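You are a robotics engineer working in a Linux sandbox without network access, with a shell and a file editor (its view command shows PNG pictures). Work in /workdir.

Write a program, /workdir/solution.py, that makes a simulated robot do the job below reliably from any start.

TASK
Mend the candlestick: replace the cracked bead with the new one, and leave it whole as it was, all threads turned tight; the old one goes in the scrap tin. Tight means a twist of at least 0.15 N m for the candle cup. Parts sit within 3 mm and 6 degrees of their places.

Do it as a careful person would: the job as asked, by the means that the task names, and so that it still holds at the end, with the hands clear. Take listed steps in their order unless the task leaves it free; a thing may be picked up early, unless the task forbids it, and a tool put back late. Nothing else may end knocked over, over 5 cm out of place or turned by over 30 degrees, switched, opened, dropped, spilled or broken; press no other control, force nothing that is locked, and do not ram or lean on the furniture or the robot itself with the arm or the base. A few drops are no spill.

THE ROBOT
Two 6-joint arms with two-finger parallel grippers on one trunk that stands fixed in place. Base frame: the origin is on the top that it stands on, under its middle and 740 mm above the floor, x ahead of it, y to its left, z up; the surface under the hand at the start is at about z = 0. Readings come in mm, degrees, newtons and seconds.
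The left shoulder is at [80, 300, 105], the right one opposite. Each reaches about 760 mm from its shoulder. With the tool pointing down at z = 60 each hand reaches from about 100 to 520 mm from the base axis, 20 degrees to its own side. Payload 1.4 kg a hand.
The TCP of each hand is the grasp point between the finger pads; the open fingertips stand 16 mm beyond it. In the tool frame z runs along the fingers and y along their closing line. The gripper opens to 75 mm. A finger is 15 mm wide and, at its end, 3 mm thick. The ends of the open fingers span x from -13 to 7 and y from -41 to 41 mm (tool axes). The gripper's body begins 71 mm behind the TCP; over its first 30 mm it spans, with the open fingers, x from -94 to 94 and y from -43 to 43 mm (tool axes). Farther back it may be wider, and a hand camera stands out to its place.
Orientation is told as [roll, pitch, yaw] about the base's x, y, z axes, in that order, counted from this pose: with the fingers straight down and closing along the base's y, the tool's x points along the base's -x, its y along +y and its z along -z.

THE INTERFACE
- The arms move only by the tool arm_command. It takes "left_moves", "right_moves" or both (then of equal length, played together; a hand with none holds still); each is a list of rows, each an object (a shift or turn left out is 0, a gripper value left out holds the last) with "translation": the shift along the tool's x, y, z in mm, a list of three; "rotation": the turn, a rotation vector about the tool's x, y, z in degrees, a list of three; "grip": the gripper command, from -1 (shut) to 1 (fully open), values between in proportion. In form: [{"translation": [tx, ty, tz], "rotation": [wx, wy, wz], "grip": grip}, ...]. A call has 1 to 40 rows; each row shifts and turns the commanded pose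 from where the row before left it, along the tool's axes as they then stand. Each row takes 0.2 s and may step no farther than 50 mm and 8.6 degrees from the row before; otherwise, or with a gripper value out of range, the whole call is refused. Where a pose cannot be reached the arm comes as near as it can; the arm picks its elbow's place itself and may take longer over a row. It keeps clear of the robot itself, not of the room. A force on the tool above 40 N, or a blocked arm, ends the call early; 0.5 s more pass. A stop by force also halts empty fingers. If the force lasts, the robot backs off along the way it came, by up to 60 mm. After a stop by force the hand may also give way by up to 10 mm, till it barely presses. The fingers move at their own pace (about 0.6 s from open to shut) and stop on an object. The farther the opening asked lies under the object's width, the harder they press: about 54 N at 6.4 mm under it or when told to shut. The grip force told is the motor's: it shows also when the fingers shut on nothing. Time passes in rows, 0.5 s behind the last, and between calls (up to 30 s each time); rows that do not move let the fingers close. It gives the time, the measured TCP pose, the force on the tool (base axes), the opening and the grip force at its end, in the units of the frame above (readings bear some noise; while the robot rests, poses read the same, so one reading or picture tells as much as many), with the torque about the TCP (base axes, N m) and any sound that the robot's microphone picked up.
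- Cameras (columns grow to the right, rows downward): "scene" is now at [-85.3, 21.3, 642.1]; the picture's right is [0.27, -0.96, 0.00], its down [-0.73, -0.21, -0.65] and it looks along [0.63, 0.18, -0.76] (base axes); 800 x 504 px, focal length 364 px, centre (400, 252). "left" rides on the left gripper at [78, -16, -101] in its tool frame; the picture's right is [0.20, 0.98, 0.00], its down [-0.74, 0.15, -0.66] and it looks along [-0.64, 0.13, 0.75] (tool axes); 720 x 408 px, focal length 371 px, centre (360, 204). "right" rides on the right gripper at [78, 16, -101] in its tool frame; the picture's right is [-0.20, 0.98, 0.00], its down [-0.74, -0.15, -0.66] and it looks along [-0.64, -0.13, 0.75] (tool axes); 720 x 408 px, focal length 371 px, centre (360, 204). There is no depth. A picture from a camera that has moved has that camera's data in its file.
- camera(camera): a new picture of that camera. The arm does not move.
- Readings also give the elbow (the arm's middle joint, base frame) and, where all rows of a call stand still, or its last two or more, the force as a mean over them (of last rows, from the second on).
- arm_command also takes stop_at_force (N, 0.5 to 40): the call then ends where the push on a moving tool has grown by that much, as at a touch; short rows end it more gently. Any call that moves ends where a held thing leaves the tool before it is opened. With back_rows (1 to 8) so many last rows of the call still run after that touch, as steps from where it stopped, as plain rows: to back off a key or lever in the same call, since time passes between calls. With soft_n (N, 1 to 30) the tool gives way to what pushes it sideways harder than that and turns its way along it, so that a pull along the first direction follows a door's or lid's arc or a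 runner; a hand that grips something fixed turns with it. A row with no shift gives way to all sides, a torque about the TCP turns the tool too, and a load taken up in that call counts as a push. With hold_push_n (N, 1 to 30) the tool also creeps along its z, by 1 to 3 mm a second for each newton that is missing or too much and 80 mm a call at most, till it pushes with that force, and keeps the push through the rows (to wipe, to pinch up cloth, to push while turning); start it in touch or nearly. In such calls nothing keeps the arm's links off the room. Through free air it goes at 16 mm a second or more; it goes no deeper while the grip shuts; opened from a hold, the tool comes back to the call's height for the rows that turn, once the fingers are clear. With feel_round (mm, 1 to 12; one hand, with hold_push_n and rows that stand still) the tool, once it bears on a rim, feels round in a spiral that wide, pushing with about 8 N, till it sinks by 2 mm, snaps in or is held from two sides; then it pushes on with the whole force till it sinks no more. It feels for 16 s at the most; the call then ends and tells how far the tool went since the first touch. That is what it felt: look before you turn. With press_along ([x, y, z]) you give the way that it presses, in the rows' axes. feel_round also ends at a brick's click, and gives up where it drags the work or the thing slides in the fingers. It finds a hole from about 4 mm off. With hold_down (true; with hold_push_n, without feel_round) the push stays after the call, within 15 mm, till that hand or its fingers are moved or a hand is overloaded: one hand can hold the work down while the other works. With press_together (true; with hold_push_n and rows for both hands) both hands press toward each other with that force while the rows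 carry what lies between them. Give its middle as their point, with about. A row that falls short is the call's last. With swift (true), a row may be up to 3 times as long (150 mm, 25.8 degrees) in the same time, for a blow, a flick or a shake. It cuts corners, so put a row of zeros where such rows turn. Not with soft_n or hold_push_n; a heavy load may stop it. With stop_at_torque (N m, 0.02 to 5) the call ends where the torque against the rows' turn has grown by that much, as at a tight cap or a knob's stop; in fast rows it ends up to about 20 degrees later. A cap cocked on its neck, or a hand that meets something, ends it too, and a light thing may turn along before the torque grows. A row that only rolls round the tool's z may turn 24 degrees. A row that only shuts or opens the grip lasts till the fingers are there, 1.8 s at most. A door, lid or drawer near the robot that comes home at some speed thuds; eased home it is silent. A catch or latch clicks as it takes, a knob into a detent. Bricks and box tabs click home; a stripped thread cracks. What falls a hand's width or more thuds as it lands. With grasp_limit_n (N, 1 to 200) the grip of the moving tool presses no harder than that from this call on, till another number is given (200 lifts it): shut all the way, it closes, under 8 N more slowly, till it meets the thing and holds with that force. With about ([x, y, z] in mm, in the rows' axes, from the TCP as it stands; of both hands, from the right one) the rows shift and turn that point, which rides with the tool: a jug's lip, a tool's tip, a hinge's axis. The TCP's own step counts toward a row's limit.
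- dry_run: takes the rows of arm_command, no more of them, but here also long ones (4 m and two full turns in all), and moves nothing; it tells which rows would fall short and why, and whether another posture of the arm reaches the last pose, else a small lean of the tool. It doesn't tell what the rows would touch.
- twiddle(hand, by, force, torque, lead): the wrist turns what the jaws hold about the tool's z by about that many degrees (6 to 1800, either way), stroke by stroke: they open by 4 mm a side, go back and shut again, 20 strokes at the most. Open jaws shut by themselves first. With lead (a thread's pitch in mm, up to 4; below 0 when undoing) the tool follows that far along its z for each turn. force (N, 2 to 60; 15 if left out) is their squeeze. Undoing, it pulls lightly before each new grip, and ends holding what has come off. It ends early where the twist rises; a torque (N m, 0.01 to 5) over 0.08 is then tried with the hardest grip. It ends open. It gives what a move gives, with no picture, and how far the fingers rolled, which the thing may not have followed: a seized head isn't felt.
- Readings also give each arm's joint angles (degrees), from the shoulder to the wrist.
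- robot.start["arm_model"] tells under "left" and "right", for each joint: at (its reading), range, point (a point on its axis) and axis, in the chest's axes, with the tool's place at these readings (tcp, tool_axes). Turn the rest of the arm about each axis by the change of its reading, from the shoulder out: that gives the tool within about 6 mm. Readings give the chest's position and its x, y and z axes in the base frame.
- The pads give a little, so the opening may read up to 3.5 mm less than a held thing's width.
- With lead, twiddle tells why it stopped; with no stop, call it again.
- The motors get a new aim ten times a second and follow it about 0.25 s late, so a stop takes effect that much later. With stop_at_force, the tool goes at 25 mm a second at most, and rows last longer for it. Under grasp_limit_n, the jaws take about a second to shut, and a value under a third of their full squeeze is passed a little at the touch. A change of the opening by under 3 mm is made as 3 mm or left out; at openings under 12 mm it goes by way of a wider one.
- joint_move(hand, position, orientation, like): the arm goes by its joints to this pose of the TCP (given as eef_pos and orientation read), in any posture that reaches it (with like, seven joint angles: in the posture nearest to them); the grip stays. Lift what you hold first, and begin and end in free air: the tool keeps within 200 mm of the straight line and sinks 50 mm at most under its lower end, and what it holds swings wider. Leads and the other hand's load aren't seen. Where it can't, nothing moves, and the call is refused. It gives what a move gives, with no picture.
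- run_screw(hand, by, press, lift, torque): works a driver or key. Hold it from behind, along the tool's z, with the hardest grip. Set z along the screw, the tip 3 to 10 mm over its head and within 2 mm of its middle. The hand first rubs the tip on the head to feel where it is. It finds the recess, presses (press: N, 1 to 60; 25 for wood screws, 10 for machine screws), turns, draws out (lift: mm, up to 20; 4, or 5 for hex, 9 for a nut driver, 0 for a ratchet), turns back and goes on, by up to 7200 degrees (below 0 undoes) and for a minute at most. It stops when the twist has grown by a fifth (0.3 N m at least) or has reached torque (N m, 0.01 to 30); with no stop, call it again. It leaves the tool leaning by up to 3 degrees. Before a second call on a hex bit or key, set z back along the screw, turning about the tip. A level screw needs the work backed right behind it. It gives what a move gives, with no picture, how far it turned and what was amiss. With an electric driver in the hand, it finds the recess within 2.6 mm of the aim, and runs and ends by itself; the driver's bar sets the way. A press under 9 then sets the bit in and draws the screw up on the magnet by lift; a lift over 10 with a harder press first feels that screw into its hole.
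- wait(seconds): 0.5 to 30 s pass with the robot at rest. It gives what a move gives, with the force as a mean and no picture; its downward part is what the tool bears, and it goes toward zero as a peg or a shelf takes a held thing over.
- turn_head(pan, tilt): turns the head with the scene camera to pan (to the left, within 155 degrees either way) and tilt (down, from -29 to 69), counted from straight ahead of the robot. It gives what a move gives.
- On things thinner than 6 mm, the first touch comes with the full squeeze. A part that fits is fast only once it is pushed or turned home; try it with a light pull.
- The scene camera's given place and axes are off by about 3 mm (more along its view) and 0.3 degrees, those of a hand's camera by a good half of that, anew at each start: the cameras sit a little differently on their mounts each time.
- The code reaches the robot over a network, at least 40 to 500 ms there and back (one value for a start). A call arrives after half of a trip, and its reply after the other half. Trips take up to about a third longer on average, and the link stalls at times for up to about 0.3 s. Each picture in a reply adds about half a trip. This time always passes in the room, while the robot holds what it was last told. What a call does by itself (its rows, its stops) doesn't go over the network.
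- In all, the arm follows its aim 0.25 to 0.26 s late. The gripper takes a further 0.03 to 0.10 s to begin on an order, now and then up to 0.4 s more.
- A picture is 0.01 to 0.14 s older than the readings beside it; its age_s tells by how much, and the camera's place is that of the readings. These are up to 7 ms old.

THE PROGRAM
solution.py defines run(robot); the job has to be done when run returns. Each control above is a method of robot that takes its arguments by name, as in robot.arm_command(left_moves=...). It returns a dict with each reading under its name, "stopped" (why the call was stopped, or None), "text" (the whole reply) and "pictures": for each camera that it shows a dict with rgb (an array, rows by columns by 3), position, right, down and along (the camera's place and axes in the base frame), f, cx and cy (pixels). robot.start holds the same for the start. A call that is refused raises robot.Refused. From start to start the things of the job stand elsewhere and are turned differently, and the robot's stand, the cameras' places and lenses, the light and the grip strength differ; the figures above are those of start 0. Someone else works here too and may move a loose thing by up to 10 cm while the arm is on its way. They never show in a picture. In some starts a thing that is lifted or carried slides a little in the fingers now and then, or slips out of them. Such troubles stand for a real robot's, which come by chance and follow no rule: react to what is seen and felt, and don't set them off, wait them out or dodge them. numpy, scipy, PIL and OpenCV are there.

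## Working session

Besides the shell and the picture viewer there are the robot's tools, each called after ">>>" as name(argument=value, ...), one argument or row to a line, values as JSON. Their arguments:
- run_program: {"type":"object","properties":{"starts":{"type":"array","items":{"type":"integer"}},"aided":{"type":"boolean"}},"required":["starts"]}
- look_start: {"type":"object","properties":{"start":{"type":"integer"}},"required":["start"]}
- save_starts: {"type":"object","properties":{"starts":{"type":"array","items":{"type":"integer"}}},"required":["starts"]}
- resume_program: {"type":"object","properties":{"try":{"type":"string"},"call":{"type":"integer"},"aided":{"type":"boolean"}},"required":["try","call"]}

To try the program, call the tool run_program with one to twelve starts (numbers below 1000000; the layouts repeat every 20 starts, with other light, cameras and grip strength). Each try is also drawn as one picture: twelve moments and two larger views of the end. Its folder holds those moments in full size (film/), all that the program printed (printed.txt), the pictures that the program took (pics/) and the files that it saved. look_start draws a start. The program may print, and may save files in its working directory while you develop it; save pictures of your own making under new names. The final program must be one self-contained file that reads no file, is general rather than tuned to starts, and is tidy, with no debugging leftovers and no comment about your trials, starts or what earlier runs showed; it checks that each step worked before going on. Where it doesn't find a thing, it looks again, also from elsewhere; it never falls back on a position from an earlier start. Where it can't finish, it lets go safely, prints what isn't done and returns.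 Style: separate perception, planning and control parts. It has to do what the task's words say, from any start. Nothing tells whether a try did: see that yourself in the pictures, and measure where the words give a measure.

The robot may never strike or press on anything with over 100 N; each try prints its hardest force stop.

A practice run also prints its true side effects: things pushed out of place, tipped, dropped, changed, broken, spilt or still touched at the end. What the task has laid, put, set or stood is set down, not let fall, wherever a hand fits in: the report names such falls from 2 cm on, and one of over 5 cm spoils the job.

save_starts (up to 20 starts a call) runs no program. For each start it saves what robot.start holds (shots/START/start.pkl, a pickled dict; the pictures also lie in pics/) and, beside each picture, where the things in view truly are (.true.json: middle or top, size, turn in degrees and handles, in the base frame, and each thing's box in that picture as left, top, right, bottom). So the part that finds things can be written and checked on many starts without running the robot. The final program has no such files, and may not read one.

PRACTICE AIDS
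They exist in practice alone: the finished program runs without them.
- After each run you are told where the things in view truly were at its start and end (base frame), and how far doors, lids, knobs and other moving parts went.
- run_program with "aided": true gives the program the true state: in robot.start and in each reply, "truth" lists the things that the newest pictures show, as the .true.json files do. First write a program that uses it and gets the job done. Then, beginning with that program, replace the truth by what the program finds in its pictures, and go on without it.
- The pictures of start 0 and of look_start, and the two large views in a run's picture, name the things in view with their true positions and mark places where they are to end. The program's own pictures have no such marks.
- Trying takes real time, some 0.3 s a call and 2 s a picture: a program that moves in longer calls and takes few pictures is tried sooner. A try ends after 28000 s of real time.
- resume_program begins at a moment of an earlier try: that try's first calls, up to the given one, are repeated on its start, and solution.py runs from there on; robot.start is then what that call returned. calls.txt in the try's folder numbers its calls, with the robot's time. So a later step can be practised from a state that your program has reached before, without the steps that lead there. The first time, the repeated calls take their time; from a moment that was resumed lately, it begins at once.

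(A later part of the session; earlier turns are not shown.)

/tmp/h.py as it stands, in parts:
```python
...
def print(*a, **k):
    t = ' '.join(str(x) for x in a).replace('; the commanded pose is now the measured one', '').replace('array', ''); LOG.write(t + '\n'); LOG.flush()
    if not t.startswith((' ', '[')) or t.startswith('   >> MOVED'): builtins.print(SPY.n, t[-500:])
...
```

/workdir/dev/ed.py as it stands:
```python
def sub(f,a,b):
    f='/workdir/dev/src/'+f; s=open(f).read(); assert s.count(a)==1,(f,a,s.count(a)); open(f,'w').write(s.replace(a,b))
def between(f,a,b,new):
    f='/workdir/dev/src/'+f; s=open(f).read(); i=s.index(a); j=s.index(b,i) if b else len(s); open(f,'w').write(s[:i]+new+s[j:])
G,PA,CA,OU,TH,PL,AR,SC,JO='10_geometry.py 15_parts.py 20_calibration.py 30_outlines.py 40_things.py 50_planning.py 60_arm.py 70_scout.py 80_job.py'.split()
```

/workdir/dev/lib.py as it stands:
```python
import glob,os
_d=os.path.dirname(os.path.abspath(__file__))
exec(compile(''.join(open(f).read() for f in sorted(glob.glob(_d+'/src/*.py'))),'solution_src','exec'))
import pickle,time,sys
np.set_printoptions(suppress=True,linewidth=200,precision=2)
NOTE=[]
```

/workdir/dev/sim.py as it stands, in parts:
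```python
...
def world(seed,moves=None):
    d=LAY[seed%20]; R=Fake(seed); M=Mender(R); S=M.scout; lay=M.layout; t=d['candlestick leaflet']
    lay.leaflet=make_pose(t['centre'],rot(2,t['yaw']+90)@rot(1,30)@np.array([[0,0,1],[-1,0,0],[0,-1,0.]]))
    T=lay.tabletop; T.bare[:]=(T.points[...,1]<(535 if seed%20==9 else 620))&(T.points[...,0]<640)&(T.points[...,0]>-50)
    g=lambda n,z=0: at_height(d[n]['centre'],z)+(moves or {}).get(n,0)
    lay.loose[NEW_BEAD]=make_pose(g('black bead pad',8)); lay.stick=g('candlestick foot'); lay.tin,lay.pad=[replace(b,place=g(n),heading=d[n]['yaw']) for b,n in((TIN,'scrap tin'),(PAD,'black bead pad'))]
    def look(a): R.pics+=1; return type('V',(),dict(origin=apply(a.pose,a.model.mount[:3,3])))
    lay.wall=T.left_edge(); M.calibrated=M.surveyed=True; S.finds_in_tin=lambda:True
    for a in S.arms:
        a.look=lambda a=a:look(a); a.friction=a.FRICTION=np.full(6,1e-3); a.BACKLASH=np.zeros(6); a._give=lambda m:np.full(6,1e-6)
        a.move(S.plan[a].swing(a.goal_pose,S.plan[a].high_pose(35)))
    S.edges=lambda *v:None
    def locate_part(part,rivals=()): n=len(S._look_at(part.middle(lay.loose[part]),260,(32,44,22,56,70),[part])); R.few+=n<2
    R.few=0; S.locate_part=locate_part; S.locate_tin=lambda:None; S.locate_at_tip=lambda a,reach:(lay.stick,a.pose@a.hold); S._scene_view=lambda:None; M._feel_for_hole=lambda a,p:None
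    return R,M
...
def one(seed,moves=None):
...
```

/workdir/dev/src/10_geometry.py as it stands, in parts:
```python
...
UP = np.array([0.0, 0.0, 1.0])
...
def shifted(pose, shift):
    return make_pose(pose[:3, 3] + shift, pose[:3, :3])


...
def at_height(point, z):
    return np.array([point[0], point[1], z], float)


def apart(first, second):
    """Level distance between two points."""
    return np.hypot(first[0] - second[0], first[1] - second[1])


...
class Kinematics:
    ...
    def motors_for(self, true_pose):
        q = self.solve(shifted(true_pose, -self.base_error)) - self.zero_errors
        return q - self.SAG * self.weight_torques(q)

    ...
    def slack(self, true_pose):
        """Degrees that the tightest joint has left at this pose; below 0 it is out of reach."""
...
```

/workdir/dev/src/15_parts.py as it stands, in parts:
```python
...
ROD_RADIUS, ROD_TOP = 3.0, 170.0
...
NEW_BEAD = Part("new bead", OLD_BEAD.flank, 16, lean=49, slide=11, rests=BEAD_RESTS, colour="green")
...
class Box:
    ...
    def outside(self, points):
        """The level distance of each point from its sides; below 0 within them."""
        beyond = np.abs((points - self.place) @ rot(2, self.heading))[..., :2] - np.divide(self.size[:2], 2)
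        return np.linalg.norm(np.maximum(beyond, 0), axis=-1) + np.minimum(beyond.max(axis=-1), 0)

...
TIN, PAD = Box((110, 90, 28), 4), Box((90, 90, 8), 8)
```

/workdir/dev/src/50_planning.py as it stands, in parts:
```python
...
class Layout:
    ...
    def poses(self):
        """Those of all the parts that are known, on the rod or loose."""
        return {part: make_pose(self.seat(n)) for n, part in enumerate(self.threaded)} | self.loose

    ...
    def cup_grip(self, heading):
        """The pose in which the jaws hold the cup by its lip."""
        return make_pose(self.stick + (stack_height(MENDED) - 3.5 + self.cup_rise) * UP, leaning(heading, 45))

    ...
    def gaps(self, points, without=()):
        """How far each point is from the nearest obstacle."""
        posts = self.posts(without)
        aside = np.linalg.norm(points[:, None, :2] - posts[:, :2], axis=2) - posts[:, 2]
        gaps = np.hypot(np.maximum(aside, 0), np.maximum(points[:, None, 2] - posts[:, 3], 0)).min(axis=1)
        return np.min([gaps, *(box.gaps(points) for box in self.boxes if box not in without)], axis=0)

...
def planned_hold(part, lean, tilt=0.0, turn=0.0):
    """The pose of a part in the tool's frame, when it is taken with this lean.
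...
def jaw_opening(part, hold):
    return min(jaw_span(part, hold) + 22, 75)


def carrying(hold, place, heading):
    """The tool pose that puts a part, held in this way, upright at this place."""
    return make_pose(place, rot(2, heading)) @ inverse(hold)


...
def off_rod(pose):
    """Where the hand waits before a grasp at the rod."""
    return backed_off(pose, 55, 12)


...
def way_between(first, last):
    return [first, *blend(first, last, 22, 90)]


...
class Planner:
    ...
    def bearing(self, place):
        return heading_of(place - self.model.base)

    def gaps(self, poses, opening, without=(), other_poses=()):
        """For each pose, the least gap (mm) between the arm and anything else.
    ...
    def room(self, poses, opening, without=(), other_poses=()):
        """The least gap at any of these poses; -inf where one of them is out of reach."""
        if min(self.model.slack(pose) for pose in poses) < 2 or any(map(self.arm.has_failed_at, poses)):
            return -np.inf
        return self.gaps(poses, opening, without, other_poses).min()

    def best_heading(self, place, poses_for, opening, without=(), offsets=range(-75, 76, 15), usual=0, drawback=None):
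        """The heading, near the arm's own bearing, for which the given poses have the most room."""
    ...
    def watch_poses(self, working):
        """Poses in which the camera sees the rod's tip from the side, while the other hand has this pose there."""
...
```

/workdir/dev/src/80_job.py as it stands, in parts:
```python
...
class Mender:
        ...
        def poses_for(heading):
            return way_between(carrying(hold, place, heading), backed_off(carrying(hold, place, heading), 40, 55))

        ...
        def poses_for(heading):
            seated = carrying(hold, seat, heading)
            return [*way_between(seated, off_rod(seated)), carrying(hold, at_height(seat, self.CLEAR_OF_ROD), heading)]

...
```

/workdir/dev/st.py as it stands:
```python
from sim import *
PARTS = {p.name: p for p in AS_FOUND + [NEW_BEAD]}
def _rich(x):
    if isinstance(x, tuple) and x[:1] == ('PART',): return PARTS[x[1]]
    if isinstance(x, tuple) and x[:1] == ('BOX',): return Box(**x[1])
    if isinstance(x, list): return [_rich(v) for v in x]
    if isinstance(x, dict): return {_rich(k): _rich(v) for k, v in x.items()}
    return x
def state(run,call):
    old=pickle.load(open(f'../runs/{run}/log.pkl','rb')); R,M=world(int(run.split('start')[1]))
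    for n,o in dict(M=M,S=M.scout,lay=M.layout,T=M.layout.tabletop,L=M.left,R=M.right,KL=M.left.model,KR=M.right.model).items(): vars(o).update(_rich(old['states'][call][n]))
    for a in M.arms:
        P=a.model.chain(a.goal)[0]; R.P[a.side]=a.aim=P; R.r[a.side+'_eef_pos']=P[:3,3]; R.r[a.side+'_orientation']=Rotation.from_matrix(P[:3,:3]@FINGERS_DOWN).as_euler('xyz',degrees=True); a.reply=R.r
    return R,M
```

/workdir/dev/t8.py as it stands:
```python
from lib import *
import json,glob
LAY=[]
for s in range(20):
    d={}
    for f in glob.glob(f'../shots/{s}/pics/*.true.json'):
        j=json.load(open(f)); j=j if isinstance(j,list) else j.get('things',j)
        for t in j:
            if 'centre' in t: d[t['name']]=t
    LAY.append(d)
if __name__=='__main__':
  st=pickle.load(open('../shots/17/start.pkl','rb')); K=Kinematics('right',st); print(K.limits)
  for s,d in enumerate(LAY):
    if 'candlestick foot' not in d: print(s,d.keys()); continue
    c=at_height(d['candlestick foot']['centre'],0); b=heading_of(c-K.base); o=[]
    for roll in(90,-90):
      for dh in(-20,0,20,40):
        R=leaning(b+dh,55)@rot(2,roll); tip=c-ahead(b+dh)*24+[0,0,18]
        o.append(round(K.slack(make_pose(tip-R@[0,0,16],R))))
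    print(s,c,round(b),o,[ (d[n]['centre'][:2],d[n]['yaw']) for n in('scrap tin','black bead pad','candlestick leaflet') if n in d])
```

```bash
cd /workdir/dev; cat src/10_geometry.py src/20_calibration.py
```

```text
import contextlib
import copy
import itertools
from dataclasses import dataclass, replace

import cv2
import numpy as np
from scipy import ndimage, sparse
from scipy.sparse.csgraph import dijkstra
from scipy.spatial.distance import cdist
from scipy.spatial.transform import Rotation

# ======================================================================================
# Geometry: poses are 4 x 4 matrices, lengths are in mm and angles in degrees.
# ======================================================================================

UP = np.array([0.0, 0.0, 1.0])
FINGERS_DOWN = np.diag([-1.0, 1.0, -1.0])


def rot(axis, angle):
    """Rotation matrix about the x (0), y (1) or z (2) axis."""
    c, s = np.cos(np.radians(angle)), np.sin(np.radians(angle))
    i, j = (axis + 1) % 3, (axis + 2) % 3
    matrix = np.eye(3)
    matrix[i, i], matrix[i, j], matrix[j, i], matrix[j, j] = c, -s, s, c
    return matrix


def from_rotvec(vector):
    return Rotation.from_rotvec(vector, degrees=True).as_matrix()


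def to_rotvec(matrix):
    return Rotation.from_matrix(matrix).as_rotvec(degrees=True)


def make_pose(position, axes=None):
    pose = np.eye(4)
    pose[:3, 3] = position
    if axes is not None:
        pose[:3, :3] = axes
    return pose


def inverse(pose):
    return make_pose(-pose[:3, :3].T @ pose[:3, 3], pose[:3, :3].T)


def apply(pose, points):
    return np.asarray(points, float) @ pose[:3, :3].T + pose[:3, 3]


def shifted(pose, shift):
    return make_pose(pose[:3, 3] + shift, pose[:3, :3])


def unit(vector):
    return vector / np.linalg.norm(vector, axis=-1, keepdims=True)


def heading_of(vector):
    return np.degrees(np.arctan2(vector[1], vector[0]))


def tilt_of(pose):
    """The angle of a pose's z axis from the vertical."""
    return np.degrees(np.arccos(np.clip(pose[2, 2], -1, 1)))


def ahead(heading):
    """Level unit vector with this heading."""
    return rot(2, heading)[:, 0]


def at_height(point, z):
    return np.array([point[0], point[1], z], float)


def apart(first, second):
    """Level distance between two points."""
    return np.hypot(first[0] - second[0], first[1] - second[1])


def crossing(points, directions):
    """The point nearest to all the lines that run through these points in these directions."""
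    across = np.eye(3) - unit(directions)[:, :, None] * unit(directions)[:, None]
    return np.linalg.solve(across.sum(axis=0), np.einsum("nij,nj->i", across, points))


def leaning(heading, lean):
    """Tool axes with level jaws, the fingers leaning from straight down toward the heading."""
    return rot(2, heading) @ rot(1, -lean) @ FINGERS_DOWN


def blend(first, last, step, turn):
    """Poses on the straight way from first (left out) to last, step mm and turn degrees apart."""
    shift = last[:3, 3] - first[:3, 3]
    vector = to_rotvec(last[:3, :3] @ first[:3, :3].T)
    count = int(np.ceil(max(np.linalg.norm(shift) / step, np.linalg.norm(vector) / turn, 1e-6)))
    return [make_pose(first[:3, 3] + shift * t, from_rotvec(vector * t) @ first[:3, :3])
            for t in np.arange(1, count + 1) / count]


def read_tool_pose(reply, side):
    turn = Rotation.from_euler("xyz", reply[side + "_orientation"], degrees=True).as_matrix()
    return make_pose(reply[side + "_eef_pos"], turn @ FINGERS_DOWN)


def read_camera_pose(picture):
    axes = np.array([picture["right"], picture["down"], picture["along"]]).T
    return make_pose(picture["position"], Rotation.from_matrix(axes).as_matrix())


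class Kinematics:
    """One arm's chain, with the errors that lie between its motor readings and the true hand."""

    SHOULDER_OFFSET, UPPER_ARM, FOREARM, FOREARM_BEND, WRIST = 20.0, 264.06, 252.24, 13.75, 73.9
    TCP_FROM_WRIST = np.array([44.0, 0.0, 166.3])
    LINK_WEIGHTS = np.array([14.4, 9.6, 4.6, 11.3])            # N: upper arm, forearm, wrist, hand
    SAG = np.array([0.0, 0.045, 0.05, 0.15, 0.65, 0.0])        # degrees for each N m on a joint

    def __init__(self, side, start):
        model = start["arm_model"][side]
        self.sign = 1.0 if side == "left" else -1.0
        self.base = at_height(model["point"][0], start["chest position"][2])
        self.limits = np.delete(np.array(model["range"], float), 2, axis=0)
        self.told_mount = inverse(read_tool_pose(start, side)) @ read_camera_pose(start["pictures"][side])
        self.mount = self.told_mount.copy()
        self.zero_errors = np.zeros(6)
        self.base_error = np.zeros(3)

    def chain(self, q):
        """The ideal tool pose at these joint angles, with each joint's axis and a point on it."""
        s = self.sign
        plane = rot(2, -s * q[0])
        shoulder = self.base + plane[:, 0] * self.SHOULDER_OFFSET
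        elbow = shoulder + (plane @ rot(1, q[1]))[:, 2] * self.UPPER_ARM
        hinge = elbow + (plane @ rot(1, q[1] + q[2] - self.FOREARM_BEND))[:, 2] * self.FOREARM
        link = plane @ rot(1, q[1] + q[2] + q[3])
        wrist = hinge + link[:, 2] * self.WRIST
        tool = link @ rot(0, -s * (q[4] - 90)) @ rot(2, -s * q[5])
        axes = np.array([-s * UP, plane[:, 1], plane[:, 1], plane[:, 1], -s * link[:, 0], -s * tool[:, 2]])
        points = np.array([self.base, shoulder, elbow, hinge, wrist, wrist])
        return make_pose(wrist + tool @ self.TCP_FROM_WRIST, tool), axes, points

    def solve(self, pose):
        """The ideal joint angles for a tool pose; the arm is stretched where it is too far."""
        x, y, z = pose[:3, 3] - pose[:3, :3] @ self.TCP_FROM_WRIST - self.base
        bearing = heading_of((x, y))
        tool = rot(2, -bearing) @ pose[:3, :3]
        swing = np.degrees(np.arcsin(np.clip(tool[1, 2], -1, 1)))
        pitch = (np.degrees(np.arctan2(tool[0, 2], tool[2, 2])) + 60) % 360 - 60
        out = np.hypot(x, y) - self.SHOULDER_OFFSET - self.WRIST * np.sin(np.radians(pitch))
        up = z - self.WRIST * np.cos(np.radians(pitch))
        a, b = self.UPPER_ARM, self.FOREARM
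        bend = np.arccos(np.clip((out ** 2 + up ** 2 - a ** 2 - b ** 2) / (2 * a * b), -1, 1))
        shoulder = np.degrees(np.arctan2(out, up) - np.arctan2(b * np.sin(bend), a + b * np.cos(bend)))
        elbow = np.degrees(bend) + self.FOREARM_BEND
        roll = heading_of(((rot(1, pitch) @ rot(0, -swing)).T @ tool)[:, 0])
        s = self.sign
        return np.array([-s * bearing, shoulder, elbow, pitch - shoulder - elbow, 90 + s * swing, -s * roll])

    def weight_torques(self, q):
        pose, axes, points = self.chain(q)
        centres = np.vstack([(points[1:4] + points[2:5]) / 2, points[4] + 60 * pose[:3, 2]])
        torques = np.zeros(6)
        for joint in range(1, 5):
            lever = self.LINK_WEIGHTS[joint - 1:] @ (centres[joint - 1:] - points[joint]) / 1000
            torques[joint] = axes[joint, 1] * lever[0] - axes[joint, 0] * lever[1]
        return torques

    def link_angles(self, motors):
        return motors + self.zero_errors + self.SAG * self.weight_torques(motors)

    def true_pose(self, motors):
        return shifted(self.chain(self.link_angles(motors))[0], self.base_error)

    def motors_for(self, true_pose):
        q = self.solve(shifted(true_pose, -self.base_error)) - self.zero_errors
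        return q - self.SAG * self.weight_torques(q)

    def motors_at(self, picture):
        return self.solve(read_camera_pose(picture) @ inverse(self.told_mount))

    def slack(self, true_pose):
        """Degrees that the tightest joint has left at this pose; below 0 it is out of reach."""
        q = self.solve(shifted(true_pose, -self.base_error))
        stretch, fold = q[2] - self.FOREARM_BEND - 15, 155 - q[2]
        q -= self.zero_errors
        return min((q - self.limits[:, 0]).min(), (self.limits[:, 1] - q).min(), stretch, fold)


# ======================================================================================
# Perception, part 1: pictures, and the calibration of the arms on the printed leaflet.
# ======================================================================================

# Only where the search for the leaflet begins.
LEAFLET_ABOUT = make_pose((555, 60, 130), rot(1, 30) @ np.array([[0, 0, 1], [-1, 0, 0], [0, -1, 0]]))


class View:
    """A picture together with the pose of the camera that took it."""

    def __init__(self, picture, pose=None):
        self.rgb = np.ascontiguousarray(picture["rgb"], np.uint8)
        self.pose = read_camera_pose(picture) if pose is None else pose
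        self.focal = picture["f"]
        self.centre = np.array([picture["cx"], picture["cy"]]) - 0.5
        self.size = np.array(self.rgb.shape[1::-1])

    @property
    def origin(self):
        return self.pose[:3, 3]

    def project(self, points):
        local = apply(inverse(self.pose), points)
        return self.centre + self.focal * local[..., :2] / np.maximum(local[..., 2:], 1.0)

    def rays(self, pixels):
        flat = (np.asarray(pixels, float) - self.centre) / self.focal
        return np.concatenate([flat, np.ones_like(flat[..., :1])], axis=-1) @ self.pose[:3, :3].T

    def on_level(self, pixels, z):
        rays = self.rays(pixels)
        return self.origin + rays * (z - self.origin[2]) / np.minimum(rays[..., 2:], -1e-3)

    def shows(self, pixels, margin=2):
        return np.all((pixels >= margin) & (pixels < self.size - margin), axis=-1)

    def painted_over(self, mask):
        """This view with the masked pixels filled in from round about."""
        view = copy.copy(self)
        view.rgb = cv2.inpaint(self.rgb, np.uint8(mask), 3, cv2.INPAINT_TELEA)
        return view

    def homography(self, plane):
        """From the x, y of a plane, given as a pose whose axes may be scaled, to pixels."""
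        lens = np.array([[self.focal, 0, self.centre[0]], [0, self.focal, self.centre[1]], [0, 0, 1]])
        return lens @ (inverse(self.pose) @ plane)[:3][:, [0, 1, 3]]


def map_points(homography, points):
    mapped = np.c_[points, np.ones(len(points))] @ homography.T
    return mapped[:, :2] / mapped[:, 2:]


class Calibration:
    """Bundle adjustment of both arms' errors on the print of the leaflet, which is flat.

    The leaflet's pose has x to its right, y down its face and z into it.
    """

    SCALE = 1.4                                   # px for each mm of a straightened picture
    PATCH, SEARCH = 12, 6
    PLAY = np.array([0.06, 0.03, 0.03, 0.04, 0.1, 0.05])
    ARM_PRIOR = np.array([3, 1, 1, 5, 5, 5] + [15, 15, 8] + [0.5] * 3 + [0.2] * 3, float)
    SCENE_PRIOR = np.array([3, 3, 3, 0.3, 0.3, 0.3])
    OPEN_FINGERTIPS = np.array([[5.5, -39, 14.7], [5.5, 39, 14.7]])

    def __init__(self, arms, scene_picture):
        self.arms = arms
        self.scene = View(scene_picture)
        self.told_scene = self.scene.pose.copy()
        self.shots = []
        self.play = np.zeros((0, 6))
        self.mounts = {side: arm.told_mount for side, arm in arms.items()}
        self.errors = {side: np.zeros(15) for side in arms}
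        self.scene_error = np.zeros(6)
        self.leaflet = LEAFLET_ABOUT.copy()
        self.marks = np.zeros((0, 2))

    def add(self, side, motors, picture):
        self.shots.append((side, motors, View(picture)))
        self.play = np.vstack([self.play, np.zeros(6)])
        self._pose_views()

    def views(self):
        return [view for _, _, view in self.shots] + [self.scene]

    def locate_cameras(self):
        """Places each hand's camera by the fingertips, which stand still in all its pictures."""
        for side, arm in self.arms.items():
            views = [view for shot_side, _, view in self.shots if shot_side == side]
            red = cv2.GaussianBlur(np.median([view.rgb[..., 0] for view in views], axis=0), (0, 0), 0.7)
            view = copy.copy(views[0])
            view.pose = arm.told_mount
            tips = [dark_tip(red, pixel) for pixel in view.project(self.OPEN_FINGERTIPS)]
            place = crossing(self.OPEN_FINGERTIPS, view.rays(tips))
            if np.linalg.norm(place - view.origin) < 8:
                self.mounts[side] = make_pose(place, view.pose[:3, :3])
        self._pose_views()

    def locate_leaflet(self):
        """A first fit, on features that the hands' pictures share with the scene picture."""
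        half_size = np.array([520, 260])
        sift = cv2.SIFT_create(contrastThreshold=0.02)
        features = []
        for view in self.views():
            grey, usable, to_view = self._straighten(view, half_size, 1.0)
            keys, codes = sift.detectAndCompute(grey, usable)
            features.append((np.float32([key.pt for key in keys]), codes, to_view))
        places, codes, to_scene = features.pop()
        sightings = []
        for index, (own_places, own_codes, to_view) in enumerate(features):
            if len(own_places) < 10 or len(places) < 10:
                continue
            pairs = np.array([(best.queryIdx, best.trainIdx) for best, second
                              in cv2.BFMatcher().knnMatch(codes, own_codes, 2)
                              if best.distance < 0.8 * second.distance])
            if len(pairs) < 12:
                continue
            _, agree = cv2.findHomography(places[pairs[:, 0]], own_places[pairs[:, 1]], cv2.RANSAC, 3.0)
            if agree is not None and agree.sum() >= 12:
                pairs = pairs[agree[:, 0] > 0]
                pixels = map_points(to_view, own_places[pairs[:, 1]])
                sightings += [(index, mark, *pixel) for mark, pixel in zip(pairs[:, 0], pixels)]
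        if len({sighting[0] for sighting in sightings}) < 3:
            return False
        sightings = np.array(sightings)
        used, sightings[:, 1] = np.unique(sightings[:, 1].astype(int), return_inverse=True)
        in_scene = np.c_[np.full(len(used), len(self.shots)), np.arange(len(used)),
                         map_points(to_scene, places[used])]
        self.marks = places[used].astype(float) - half_size
        self._adjust(np.vstack([sightings, in_scene]), noise=0.7, rounds=14)
        middle = np.percentile(self.marks, [3, 97], axis=0).mean(axis=0)
        self.leaflet = self.leaflet @ make_pose([*middle, 0])
        self.marks -= middle
        return True

    def refine(self):
        """A fine fit on patches of print; gives how many pictures of each hand agree with it."""
        half_size = np.array([230, 170])
        flats = [self._straighten(view, half_size, self.SCALE) for view in self.views()]
        details = [self._detail(grey) for grey, _, _ in flats]
        weights = np.array([usable for _, usable, _ in flats], np.float32)
        template = (np.array(details) * weights).sum(axis=0) / np.maximum(weights.sum(axis=0), 1)
        edge = self.PATCH + self.SEARCH
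        inner = np.zeros(template.shape, np.uint8)
        inner[edge:-edge, edge:-edge] = weights.sum(axis=0)[edge:-edge, edge:-edge] >= 3
        corners = cv2.goodFeaturesToTrack(template, 180, 0.02, 14, mask=inner, blockSize=7)
        if corners is None:
            return {side: 0 for side in self.arms}
        corners = corners[:, 0].round().astype(int)
        sightings = []
        for index, ((_, usable, to_view), detail) in enumerate(zip(flats, details)):
            for mark, corner in enumerate(corners):
                place = self._match_patch(template, detail, usable, corner)
                if place is not None:
                    sightings.append((index, mark, *map_points(to_view, place[None])[0]))
        sightings = np.array(sightings)
        self.marks = corners / self.SCALE - half_size
        misses = self._adjust(sightings, noise=0.2, rounds=6)
        counts = np.bincount(sightings[misses < 0.5, 0].astype(int), minlength=len(flats))
        return {side: sum(count >= 25 for count, shot in zip(counts, self.shots) if shot[0] == side)
                for side in self.arms}

    def scene_view(self, picture):
        """A scene picture, with the camera's place corrected as it was for the calibration."""
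        return View(picture, read_camera_pose(picture) @ inverse(self.told_scene) @ self.scene.pose)

    def lower_world(self, height):
        """Shifts all that was calibrated, so that a level at this height comes to z = 0."""
        for errors in self.errors.values():
            errors[8] -= height
        self.scene_error[:3] -= height * self.told_scene[2, :3]
        self.leaflet = shifted(self.leaflet, -height * UP)
        self._pose_views()

    def _straighten(self, view, half_size, scale):
        """The picture as seen square on the leaflet, where it is usable, and the way back."""
        plane = self.leaflet @ make_pose([*-half_size, 0], np.eye(3) / scale)
        to_view, size = view.homography(plane), tuple(int(n) for n in 2 * half_size * scale)
        grey = cv2.warpPerspective(cv2.cvtColor(view.rgb, cv2.COLOR_RGB2GRAY), to_view, size,
                                   flags=cv2.WARP_INVERSE_MAP | cv2.INTER_CUBIC)
        block = np.ones((int(11 * scale),) * 2, np.uint8)
        dark = cv2.GaussianBlur(grey, (0, 0), 2) < 0.35 * np.percentile(view.rgb, 90)
        hidden = cv2.dilate(cv2.morphologyEx(dark.astype(np.uint8), cv2.MORPH_OPEN, block), block)
        return grey, 1 - hidden, to_view

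    @staticmethod
    def _detail(grey):
        grey = grey.astype(np.float32) + 5
        return cv2.GaussianBlur(grey, (0, 0), 0.8) / cv2.GaussianBlur(grey, (0, 0), 6)

    def _match_patch(self, template, detail, usable, corner):
        (x, y), r, w = corner, self.PATCH, self.PATCH + self.SEARCH
        window = np.s_[y - w:y + w + 1, x - w:x + w + 1]
        if not usable[window].all():
            return None
        score = cv2.matchTemplate(detail[window], template[y - r:y + r + 1, x - r:x + r + 1],
                                  cv2.TM_CCOEFF_NORMED)
        row, column = np.unravel_index(score.argmax(), score.shape)
        if score[row, column] < 0.7 or not 0 < min(row, column) <= max(row, column) < 2 * self.SEARCH:
            return None
        fine = [peak_shift(*score[row, column - 1:column + 2]), peak_shift(*score[row - 1:row + 2, column])]
        return corner + np.array([column, row]) - self.SEARCH + fine

    def _pose_views(self):
        """Sets each camera by the present estimate.

        Gives for each view the unknowns that it hangs on, and the shift and turn they give it.
        """
        first = {side: 15 * n for n, side in enumerate(self.arms)}
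        for side, arm in self.arms.items():
            errors = self.errors[side]
            arm.zero_errors, arm.base_error = errors[:6], errors[6:9]
            arm.mount = self.mounts[side] @ make_pose(errors[9:12], from_rotvec(errors[12:]))
        links = []
        for index, (side, motors, view) in enumerate(self.shots):
            arm = self.arms[side]
            tool, axes, points = arm.chain(arm.link_angles(motors) + self.play[index])
            view.pose = shifted(tool, arm.base_error) @ arm.mount
            turns = np.radians(axes)
            joints = np.c_[np.cross(turns, view.origin - arm.base_error - points), turns].T
            effect = np.hstack([joints, np.eye(6, 3), own_motion(view.pose), joints])
            links.append((np.r_[first[side] + np.arange(15), 36 + 6 * index + np.arange(6)], effect))
        self.scene.pose = self.told_scene @ make_pose(self.scene_error[:3], from_rotvec(self.scene_error[3:]))
        return links + [(30 + np.arange(6), own_motion(self.scene.pose))]

    def _adjust(self, sightings, noise, rounds):
        """Gauss-Newton on rows of (view, mark, column, row); gives each row's miss in pixels."""
        priors = np.r_[self.ARM_PRIOR, self.ARM_PRIOR, self.SCENE_PRIOR, np.tile(self.PLAY, len(self.shots))]
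        plane_at, marks_at = len(priors), len(priors) + 3
        stiffness = np.r_[priors ** -2.0, 1e-4, 1e-2, 1e-2, np.full(self.marks.size, 1e-4)]
        misses = np.zeros(len(sightings))
        for count in range(rounds):
            state = np.r_[np.concatenate(list(self.errors.values())), self.scene_error, self.play.ravel()]
            normal, slope = np.diag(stiffness), np.zeros(len(stiffness))
            slope[:plane_at] = state * stiffness[:plane_at]
            trust = noise * max(2.0, 4.0 ** (rounds / 2 - count))
            for index, (view, (columns, effect)) in enumerate(zip(self.views(), self._pose_views())):
                rows = np.flatnonzero(sightings[:, 0] == index)
                marks = sightings[rows, 1].astype(int)
                flat = self.marks[marks]
                points = apply(self.leaflet, np.c_[flat, np.zeros(len(flat))])
                miss = view.project(points) - sightings[rows, 2:]
                misses[rows] = np.linalg.norm(miss, axis=1)
                by_point = pixel_slopes(view, points)
                by_camera = np.concatenate([-by_point, np.cross(by_point, (points - view.origin)[:, None])], 2)
                by_leaflet = by_point @ self.leaflet[:3, :3]
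                lift = np.c_[np.ones(len(flat)), np.radians(flat[:, 1]), -np.radians(flat[:, 0])]
                values = np.concatenate([by_camera @ effect, by_leaflet[..., 2:] * lift[:, None],
                                         by_leaflet[..., :2]], axis=2)
                where = np.c_[np.tile(np.r_[columns, plane_at + np.arange(3)], (len(marks), 1)),
                              marks_at + 2 * marks, marks_at + 2 * marks + 1]
                root = 1 / noise / np.sqrt(1 + (misses[rows] / trust) ** 2)
                jacobian = sparse.csr_matrix(
                    ((values * root[:, None, None]).ravel(), np.repeat(where, 2, axis=0).ravel(),
                     np.arange(2 * len(marks) + 1) * where.shape[1]), shape=(2 * len(marks), len(slope)))
                normal += (jacobian.T @ jacobian).toarray()
                slope += jacobian.T @ (miss * root[:, None]).ravel()
            step = -np.linalg.solve(normal, slope)
            state += step[:plane_at]
            self.errors = dict(zip(self.arms, state[:30].reshape(2, 15)))
            self.scene_error, self.play = state[30:36], state[36:].reshape(-1, 6)
            depth, *tilts = step[plane_at:marks_at]
            self.leaflet = self.leaflet @ make_pose([0, 0, depth], from_rotvec([*tilts, 0]))
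            self.marks = self.marks + step[marks_at:].reshape(-1, 2)
        self._pose_views()
        return misses


def dark_tip(grey, near):
    """The topmost point of the dark wedge at this pixel."""
    x, y = near.round().astype(int) - 25
    window = cv2.resize(grey[y:y + 50, x:x + 50], None, fx=8, fy=8, interpolation=cv2.INTER_CUBIC)
    labels, _ = ndimage.label(window <= np.percentile(window, [3, 70]).mean())
    rows, columns = np.nonzero(labels == np.bincount(labels[labels > 0]).argmax())
    return (np.array([columns[rows < rows.min() + 24].mean(), rows.min()]) + 0.5) / 8 - 0.5 + (x, y)


def own_motion(pose):
    """Shift (mm) and turn (radians) in the base's axes for unit steps along a pose's own axes."""
    motion = np.zeros((6, 6))
    motion[:3, :3], motion[3:, 3:] = pose[:3, :3], np.radians(pose[:3, :3])
    return motion


def pixel_slopes(view, points):
    """How each point's pixel moves as the point moves: one 2 x 3 matrix a point."""
    local = apply(inverse(view.pose), points)
    slopes = np.zeros((len(local), 2, 3))
    slopes[:, 0, 0] = slopes[:, 1, 1] = 1
    slopes[:, :, 2] = -local[:, :2] / local[:, 2:]
    return view.focal / local[:, 2, None, None] * slopes @ view.pose[:3, :3].T


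def peak_shift(before, top, after):
    """Where the parabola through three evenly spaced values peaks, counted from the middle one."""
    return 0.5 * (before - after) / np.minimum(before - 2 * top + after, -1e-9)
```

```bash
sleep 240; cat /tmp/rp.out; wc -l /tmp/r1 /tmp/r2
```

```text
      8 find FALSE;      5 find POOR;    209 find none;     63 find ok;      2 take FALSE;      2 take POOR;     12 take none;    143 take ok;
30 POOR 044_start42 take lower_collar [62, 63] (np.float64(8.4), 0, 0) 0.54 1
33 POOR 044_start42 take upper_collar [88, 89] (np.float64(8.2), 0, 0) 0.57 1
45 FALSE 045_start45 find new_bead [107, 108] (np.float64(75.3), 0, 0) 0.54 15
54 FALSE 045_start45 find cracked_bead [199, 200] [295. 305.  24.] 0.6 17
68 POOR 045_start47 find new_bead [78] (np.float64(8.7), 0, 180) 0.46 5
77 FALSE 045_start47 take baluster [183, 184] [ 370. -133.   20.] 0.36 1
78 FALSE 045_start47 find baluster [191, 192] [139.  82.  23.] 0.42 18
80 FALSE 045_start47 find baluster [249, 250] [ 373. -131.   19.] 0.35 17
222 FALSE 046_start49 find upper_collar [152, 153] (np.float64(50.4), 70, 180) 0.23 9
285 POOR 047_start48 find cracked_bead [73, 74] (np.float64(8.5), 0, 180) 0.55 13
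311 POOR 047_start51 find baluster [58, 59] (np.float64(8.6), 129, 127) 0.37 17
312 POOR 047_start51 find baluster [65, 66] (np.float64(8.4), 129, 127) 0.35 15
343 POOR 047_start51 find baluster [184, 185] (np.float64(8.1), 129, 127) 0.43 16
409 FALSE 047_start53 find upper_collar [195, 196] (np.float64(166.5), 65, 0) 0.24 12
419 FALSE 047_start53 find upper_collar [258, 259] (np.float64(127.7), 60, 0) 0.25 10
426 FALSE 047_start53 find upper_collar [286] (np.float64(207.8), 90, 0) 0.36 6
427 FALSE 047_start53 take upper_collar [289] (np.float64(207.8), 90, 0) 0.36 1
  222 /tmp/r1
  222 /tmp/r2
  444 total
```

```bash
cd /workdir/dev; cp -r src bak/src_058; cat > simp.py <<'E'
from sim import *
import io,contextlib
def moves_for(k):
    rng=np.random.default_rng(k); d=LAY[k%20]
    while True:
        m={n:np.r_[rng.uniform(-30,30,2),0] for n in('candlestick foot','scrap tin','black bead pad')}
        g=lambda n:at_height(d[n]['centre'],0)+m[n]-(8,0,0)
        m={n:v-(8,0,0) for n,v in m.items()}; g=lambda n:at_height(d[n]['centre'],0)+m[n]
        tin,pad=[replace(b,place=g(n),heading=d[n]['yaw']) for b,n in((TIN,'scrap tin'),(PAD,'black bead pad'))]; s=g('candlestick foot')
        if min(tin.outside(s),pad.outside(s))>65 and np.hypot(*s[:2])>150 and s[0]<400 and s[0]>110: return m
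for k in map(int,sys.argv[1:]):
    b=io.StringIO()
    with contextlib.redirect_stdout(b): one(k,moves_for(k))
    t=b.getvalue(); print(t[:t.index(' few')+7] if 'ok' in t[:40] else t[:150],t.split()[-1],flush=True)
E
(OMP_NUM_THREADS=1 python simp.py $(seq 0 19) 43 63 50 55 49 > /tmp/s1 2>&1 &  OMP_NUM_THREADS=1 python simp.py $(seq 20 39) 83 103 70 75 69 > /tmp/s2 2>&1; wait); cat /tmp/s1 /tmp/s2 | grep -v " ok "; cat /tmp/s1 /tmp/s2 | grep -c " ok "
```

```text
8 [187.62 176.24] FAIL a place is out of the left arm's reach threaded 6 unscrew_cup _lift_off_rod 73 599 3 few 0 [('stroke', 100)] slowest (0.1, 2, ( 1
63 [122.6  136.54] FAIL a place is out of the left arm's reach threaded 7 unscrew_cup _cup_comes_off 72 600 3 few 0 [('stroke', 100)] slowest (0.2, 2, 1
103 [115.34 134.59] FAIL a place is out of the left arm's reach threaded 7 unscrew_cup _cup_comes_off 72 600 3 few 0 [('stroke', 100)] slowest (0.2, 2 1
47
```

```bash
cd /workdir/dev; cat > /tmp/e.py <<'E'
from ed import *
between(PL,'        labels, count = ndimage.label([self.room([self.layout.cup_grip','        widest','''        ways = [[shifted(self.layout.cup_grip(heading), rise * UP) for rise in (0, 18, 36)] for heading in headings]
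        labels, count = ndimage.label([self.room(way, 55, ["stack"]) > 10 for way in ways])
''')
E
PYTHONPATH=. python /tmp/e.py; sed -i "s/t\[:t.index(' few')+7\]/t[:t.index(' slowest')]/" simp.py; (OMP_NUM_THREADS=1 python simp.py 8 63 2 22 42 62 82 102 > /tmp/s1 2>&1 &  OMP_NUM_THREADS=1 python simp.py 103 123 143 28 48 68 88 > /tmp/s2 2>&1; wait); cat /tmp/s1 /tmp/s2
```

```text
8 [187.62 176.24] FAIL the hands have no room at the candlestick threaded 0 thread_on 222 1496 20 few 0 [('stroke', 80)] slowest (1.2, 3, (21, 'go'))  8
63 [122.6  136.54] FAIL the hands have no room at the candlestick threaded 0 thread_on 245 1708 24 few 1 [('stroke', 80)] slowest (0.4, 2, (97, 'rest' 8
2 [170.7  139.91] ok 467 3607 49 few 0 [('stroke', 80), ('stroke', 80)] 17
22 [176.98 133.96] ok 454 3543 49 few 0 [('stroke', 100), ('stroke', 80)] 17
42 [201.44 148.33] ok 457 3561 53 few 0 [('stroke', 100), ('stroke', 100)] 18
62 [191.56 166.87] ok 467 3537 49 few 0 [('stroke', 80), ('stroke', 80)] 13
82 [214.86 173.29] ok 468 3523 49 few 0 [('stroke', 80), ('stroke', 80)] 13
102 [164.6  157.16] FAIL the hands have no room at the candlestick threaded 0 thread_on 227 1533 20 few 0 [('stroke', 80)] slowest (0.7, 3, (32, 'go') 6
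103 [115.34 134.59] FAIL the hands have no room at the candlestick threaded 0 thread_on 246 1749 25 few 1 [('stroke', 80)] slowest (0.4, 2, (97, 'rest 7
123 [129.94  80.23] ok 484 3801 51 few 1 [('stroke', 80), ('stroke', 80)] 19
143 [113.8  135.61] FAIL the hands have no room at the candlestick threaded 0 thread_on 250 1803 27 few 0 [('stroke', 80)] slowest (0.3, 2, (45, 'go') 6
28 [217.   121.36] ok 436 3446 53 few 0 [('stroke', 100), ('stroke', 100)] 15
48 [191.26 152.75] ok 467 3569 49 few 0 [('stroke', 80), ('stroke', 80)] 18
68 [197.06 167.9 ] ok 463 3562 49 few 0 [('stroke', 80), ('stroke', 80)] 15
88 [180.37 159.19] ok 467 3592 49 few 0 [('stroke', 80), ('stroke', 80)] 19
```

```bash
cd /workdir/runs; grep -h "MOVED" 04[3-9]*/log.txt 052*/log.txt 2>/dev/null | awk '{print $3,$4}' | sort | uniq -c; grep "MOVED" 052*/log.txt | cut -c1-150; grep -h ">> foot" 0[34]*/log.txt 052*/log.txt | tr -d '[],' | awk '{d=sqrt(($4-$7)^2+($5-$8)^2); if(d>25) print}'; cd ../dev; cat t65.py
```

```text
      7 candle cup
      3 candlestick foot
      1 cracked bead
      1 scrap tin
      5 silver baluster
052_start55/log.txt:   >> MOVED candle cup [271.0, 84.0, 19.0] [178.0, 117.0, 19.0] 0
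052_start56/log.txt:   >> MOVED candle cup [438.0, 218.0, 19.0] [481.0, 183.0, 19.0] 0
052_start58/log.txt:   >> MOVED silver baluster [176.0, 14.0, 20.0] [232.0, -9.0, 20.0] 0
052_start65/log.txt:   >> MOVED silver baluster [241.0, 549.0, 20.0] [226.0, 609.0, 20.0] 0
052_start65/log.txt:   >> MOVED silver baluster [226.0, 609.0, 20.0] [220.0, 637.0, 20.0] 0
052_start65/log.txt:   >> MOVED silver baluster [220.0, 637.0, 20.0] [218.0, 645.0, 20.0] 0
   >> foot 586 203.0 140.0 85.0 293.0 72.0 85.0 0
   >> foot 293 310.0 150.0 85.0 337.0 143.0 86.0 2
   >> foot 294 337.0 143.0 86.0 301.0 165.0 85.0 0
from st import *
run,call=sys.argv[1],int(sys.argv[2])
R,M=state(run,call); S=M.scout; a=[x for x in M.arms if x.held][0]; R.r[a.side+'_grip_width']=2*a.held.radius-1; lay=M.layout; w=a.other; part=a.held
print(part.name,lay.stick,upright_lean(a.hold),[(k.name,v[:2,3].round()) for k,v in lay.loose.items()])
lowest=stack_height(lay.threaded)+part.slide; seat=lay.stick+lowest*UP; P=S.plan[a]
for off in range(-75,76,15):
    h=P.bearing(seat)+off; seated=carrying(a.hold,seat,h); poses=[*way_between(seated, off_rod(seated)), carrying(a.hold, at_height(seat, M.CLEAR_OF_ROD), h)]
    print(off,round(P.room(poses,jaw_opening(part,a.hold),['stack']),1),[round(a.model.slack(p)) for p in poses],P.gaps(poses,jaw_opening(part,a.hold),['stack']).round(),a.model.motors_for(seated).round(),len(list(S.plan[w].watch_poses(carrying(a.hold, at_height(seat, ROD_TOP - 12), h)))))
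```

```bash
cd /workdir/runs; grep "MOVED candlestick foot\|MOVED scrap" 0*/log.txt | cut -c1-150; grep -l ">> foot 586" 0*/log.txt; for d in 052*; do grep -c "MOVED" $d/log.txt; done | tr '\n' ' '; grep -h "Trouble" 052*/log.txt | sort | uniq -c | sort -rn
```

```text
045_start48/log.txt:   >> MOVED candlestick foot [205.0, 147.0, 85.0] [209.0, 135.0, 87.0] 2
045_start48/log.txt:   >> MOVED candlestick foot [203.0, 136.0, 85.0] [186.0, 151.0, 93.0] 14
045_start48/log.txt:   >> MOVED candlestick foot [186.0, 151.0, 93.0] [203.0, 140.0, 85.0] 0
047_start48/log.txt:   >> MOVED scrap tin [313.0, -186.0, 14.0] [311.0, -199.0, 14.0] 0
034_start12/log.txt
045_start48/log.txt
1 1 0 1 0 0 0 0 0 0 3 0      15 Trouble: the hands have no room at the candlestick.
      4 Trouble: the baluster is not where it was.
      3 Trouble: the baluster was not found.
      2 Trouble: the candle cup is not where it was.
      2 Trouble: stopped in row 6 (left hand): the held thing left the tool.
      1 Trouble: the upper collar did not find the rod.
      1 Trouble: the new bead did not go down the rod.
      1 Trouble: the lower collar is not where it was.
      1 Trouble: the lower collar did not find the rod.
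      1 Trouble: the hands have no room at the baluster.
      1 Trouble: the candle cup did not find the rod.
      1 Trouble: stopped in row 9 (left hand): the held thing left the tool.
      1 Trouble: stopped in row 10 (left hand): the held thing left the tool.
```

```bash
cd /workdir/dev; cat > t69.py <<'E'
from sim import *
for stick in [(187,176),(122,136),(165,157),(119,107),(185,152)]:
    R,M=world(3); lay=M.layout; lay.stick=np.array([*stick,0.]); lay.threaded=[]; lay.loose={}; a=M.left; P=M.plan[a]; part=NEW_BEAD; a.held=part; a.hold=planned_hold(part,part.lean); R.r['left_grip_width']=34; a.reply=R.r
    seat=lay.stick+47*UP; print(stick,round(apart(stick,a.model.base)))
    for off in range(-105,106,15):
        h=P.bearing(seat)+off; seated=carrying(a.hold,seat,h); poses=[*way_between(seated, off_rod(seated)), carrying(a.hold, at_height(seat, M.CLEAR_OF_ROD), h)]
        r=P.room(poses,jaw_opening(part,a.hold),['stack']); sl=[round(a.model.slack(p)) for p in poses]
        if min(sl)>-8: print('  ',off,round(r,1),sl,P.gaps(poses,jaw_opening(part,a.hold),['stack']).round(),a.model.motors_for(poses[-2]).round(),len(list(M.plan[M.right].watch_poses(carrying(a.hold, at_height(seat, ROD_TOP - 12), h)))))
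E
./py t69.py
```

```text
(187, 176) 177
   -45 -inf [7, 9, 12, 6, 0] [21. 26. 17. 11. 73.] [ -15.  -26.  141.   82.   43. -112.] 3
   -30 -inf [1, 3, 6, 8, 13] [-18. -17. -12.  -2.  52.] [-19. -43. 147.  79.  41. -95.] 3
   -15 -inf [-3, -1, 1, 4, 23] [-25. -30. -27. -28.  40.] [-15. -63. 151.  75.  43. -67.] 4
   0 -inf [-4, -3, -1, 1, 27] [-24. -37. -53. -48.  44.] [ 44. -85. 154.  62.  90.  -0.] 7
   15 -inf [-3, -1, 1, 4, 23] [-19. -20. -27. -28.  57.] [103. -63. 151.  75. 137.  67.] 9
   30 -inf [1, 3, 6, 8, 13] [15. 10.  9. -2. 79.] [107. -43. 147.  79. 139.  95.] 11
   45 -inf [7, 9, 12, 6, 0] [27. 27. 17. 11. 54.] [104. -26. 141.  82. 137. 112.] 8
(122, 136) 175
   -45 -inf [7, 9, 12, 5, -1] [20. 25. 15.  9. 72.] [   9.  -26.  141.   82.   43. -113.] 9
   -30 -inf [1, 3, 6, 8, 12] [-19. -18. -12.  -4.  51.] [  5. -42. 147.  80.  41. -97.] 7
   -15 -inf [-3, -1, 1, 4, 23] [-26. -29. -28. -28.  39.] [  8. -63. 150.  77.  42. -70.] 3
   0 -inf [-4, -3, -1, 1, 26] [-25. -40. -53. -50.  43.] [ 69. -86. 154.  63.  90.  -0.] 1
   15 -inf [-3, -1, 1, 4, 23] [-19. -21. -28. -28.  56.] [131. -63. 150.  77. 138.  70.] 0
   30 -inf [1, 3, 6, 8, 12] [13.  9.  8. -4. 56.] [134. -42. 147.  80. 139.  97.] 4
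   45 -inf [7, 9, 12, 5, -1] [24. 25. 15.  9. 25.] [130. -26. 141.  82. 137. 113.] 6
(165, 157) 177
   -45 -inf [7, 9, 12, 6, 0] [21. 26. 17. 10. 73.] [  -6.  -26.  141.   82.   43. -112.] 5
   -30 -inf [1, 3, 6, 8, 13] [-18. -17. -12.  -2.  52.] [ -9. -43. 147.  79.  41. -95.] 3
   -15 -inf [-3, -1, 1, 4, 23] [-25. -29. -27. -28.  40.] [ -6. -63. 151.  75.  43. -67.] 0
   0 -inf [-4, -3, -1, 1, 27] [-24. -38. -53. -48.  44.] [ 54. -85. 154.  62.  90.  -0.] 4
   15 -inf [-3, -1, 1, 4, 23] [-19. -20. -27. -28.  57.] [113. -63. 151.  75. 137.  67.] 6
   30 -inf [1, 3, 6, 8, 13] [15. 10.  9. -2. 68.] [117. -43. 147.  79. 139.  95.] 10
   45 -inf [7, 9, 12, 6, 0] [27. 23. 17. 10. 33.] [113. -26. 141.  82. 137. 112.] 10
(119, 107) 202
   -60 -inf [16, 18, 9, 1, -6] [27. 31. 35. 43. 92.] [  25.  -12.  131.   80.   44. -117.] 8
   -45 27.0 [8, 10, 13, 15, 8] [27. 31. 35. 32. 83.] [  22.  -26.  140.   73.   41. -100.] 10
   -30 -inf [2, 3, 5, 7, 20] [-1. -5. -6. -1. 62.] [ 22. -44. 147.  66.  42. -76.] 7
   -15 -inf [-2, -2, 0, 2, 29] [-19. -25. -32. -30.  51.] [ 33. -65. 153.  59.  52. -43.] 5
   0 -inf [-4, -3, -2, 0, 31] [-19. -25. -34. -47.  55.] [ 73. -78. 155.  53.  90.   0.] 1
   15 -inf [-2, -2, 0, 2, 29] [ -2. -12. -18. -19.  63.] [113. -65. 153.  59. 128.  43.] 1
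   30 -inf [2, 3, 5, 7, 20] [27. 27. 23. 20. 36.] [124. -44. 147.  66. 138.  76.] 3
   45 2.5 [8, 10, 13, 15, 8] [ 2. 11. 26. 32.  3.] [124. -26. 140.  73. 139. 100.] 7
   60 -inf [16, 18, 9, 1, -6] [-26. -17.  -0.  19. -25.] [121. -12. 131.  80. 136. 117.] 9
(185, 152) 194
   -45 24.8 [8, 10, 12, 12, 5] [27. 31. 32. 25. 80.] [  -4.  -26.  140.   76.   41. -103.] 5
   -30 -inf [1, 3, 5, 8, 18] [ -7. -10.  -8.  -2.  59.] [ -5. -44. 147.  70.  41. -82.] 1
   -15 -inf [-3, -2, 0, 3, 27] [-19. -28. -32. -26.  48.] [  5. -65. 152.  63.  49. -49.] 3
   0 -inf [-4, -3, -2, 0, 30] [-19. -28. -39. -49.  51.] [ 50. -80. 155.  56.  90.  -0.] 5
   15 -inf [-3, -2, 0, 3, 27] [ -8. -17. -20. -23.  63.] [ 95. -65. 152.  63. 131.  49.] 9
   30 -inf [1, 3, 5, 8, 18] [27. 21. 18. 12. 74.] [104. -44. 147.  70. 139.  82.] 10
   45 10.2 [8, 10, 12, 12, 5] [27. 24. 13. 10. 42.] [104. -26. 140.  76. 139. 103.] 9
```

```bash
cd /workdir/dev; cat > /tmp/e.py <<'E'
from ed import *
between(PL,'    def best_heading','    def route','''    def best_heading(self, place, poses_for, opening, without=(), offsets=range(-75, 76, 15), usual=0, drawback=None):
        """The heading, near the arm's own bearing, for which the given poses have the most room."""
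        merits = {}
        for spacing, least_room in ((offsets.step, 8), (3, 5)):
            for offset in range(offsets.start, offsets.stop, spacing) if not merits else ():
                heading = self.bearing(place) + offset
                room = self.room(poses_for(heading), opening, without)
                if room > least_room:
                    merits[heading] = min(room, 25) - abs(offset - usual) / 10 - (drawback(heading) if drawback else 0)
        return max(merits, key=merits.get, default=None)

''')
E
PYTHONPATH=. python /tmp/e.py; (OMP_NUM_THREADS=1 python simp.py 8 63 102  $(seq 200 219) > /tmp/s1 2>&1 &  OMP_NUM_THREADS=1 python simp.py 103 143 $(seq 220 239) > /tmp/s2 2>&1; wait); cat /tmp/s1 /tmp/s2 | grep -v " ok "; cat /tmp/s1 /tmp/s2 | grep -c " ok "
```

```text
63 [122.6  136.54] FAIL the hands have no room at the candlestick threaded 0 thread_on 246 1673 23 few 1 [('stroke', 80)] slowest (0.5, 3, (32, 'go')) 8
103 [115.34 134.59] FAIL the hands have no room at the candlestick threaded 0 thread_on 245 1657 23 few 1 [('stroke', 80)] slowest (0.5, 3, (32, 'go') 6
143 [113.8  135.61] FAIL the hands have no room at the candlestick threaded 0 thread_on 247 1617 24 few 0 [('stroke', 80)] slowest (0.4, 3, (27, 'go') 6
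42
```

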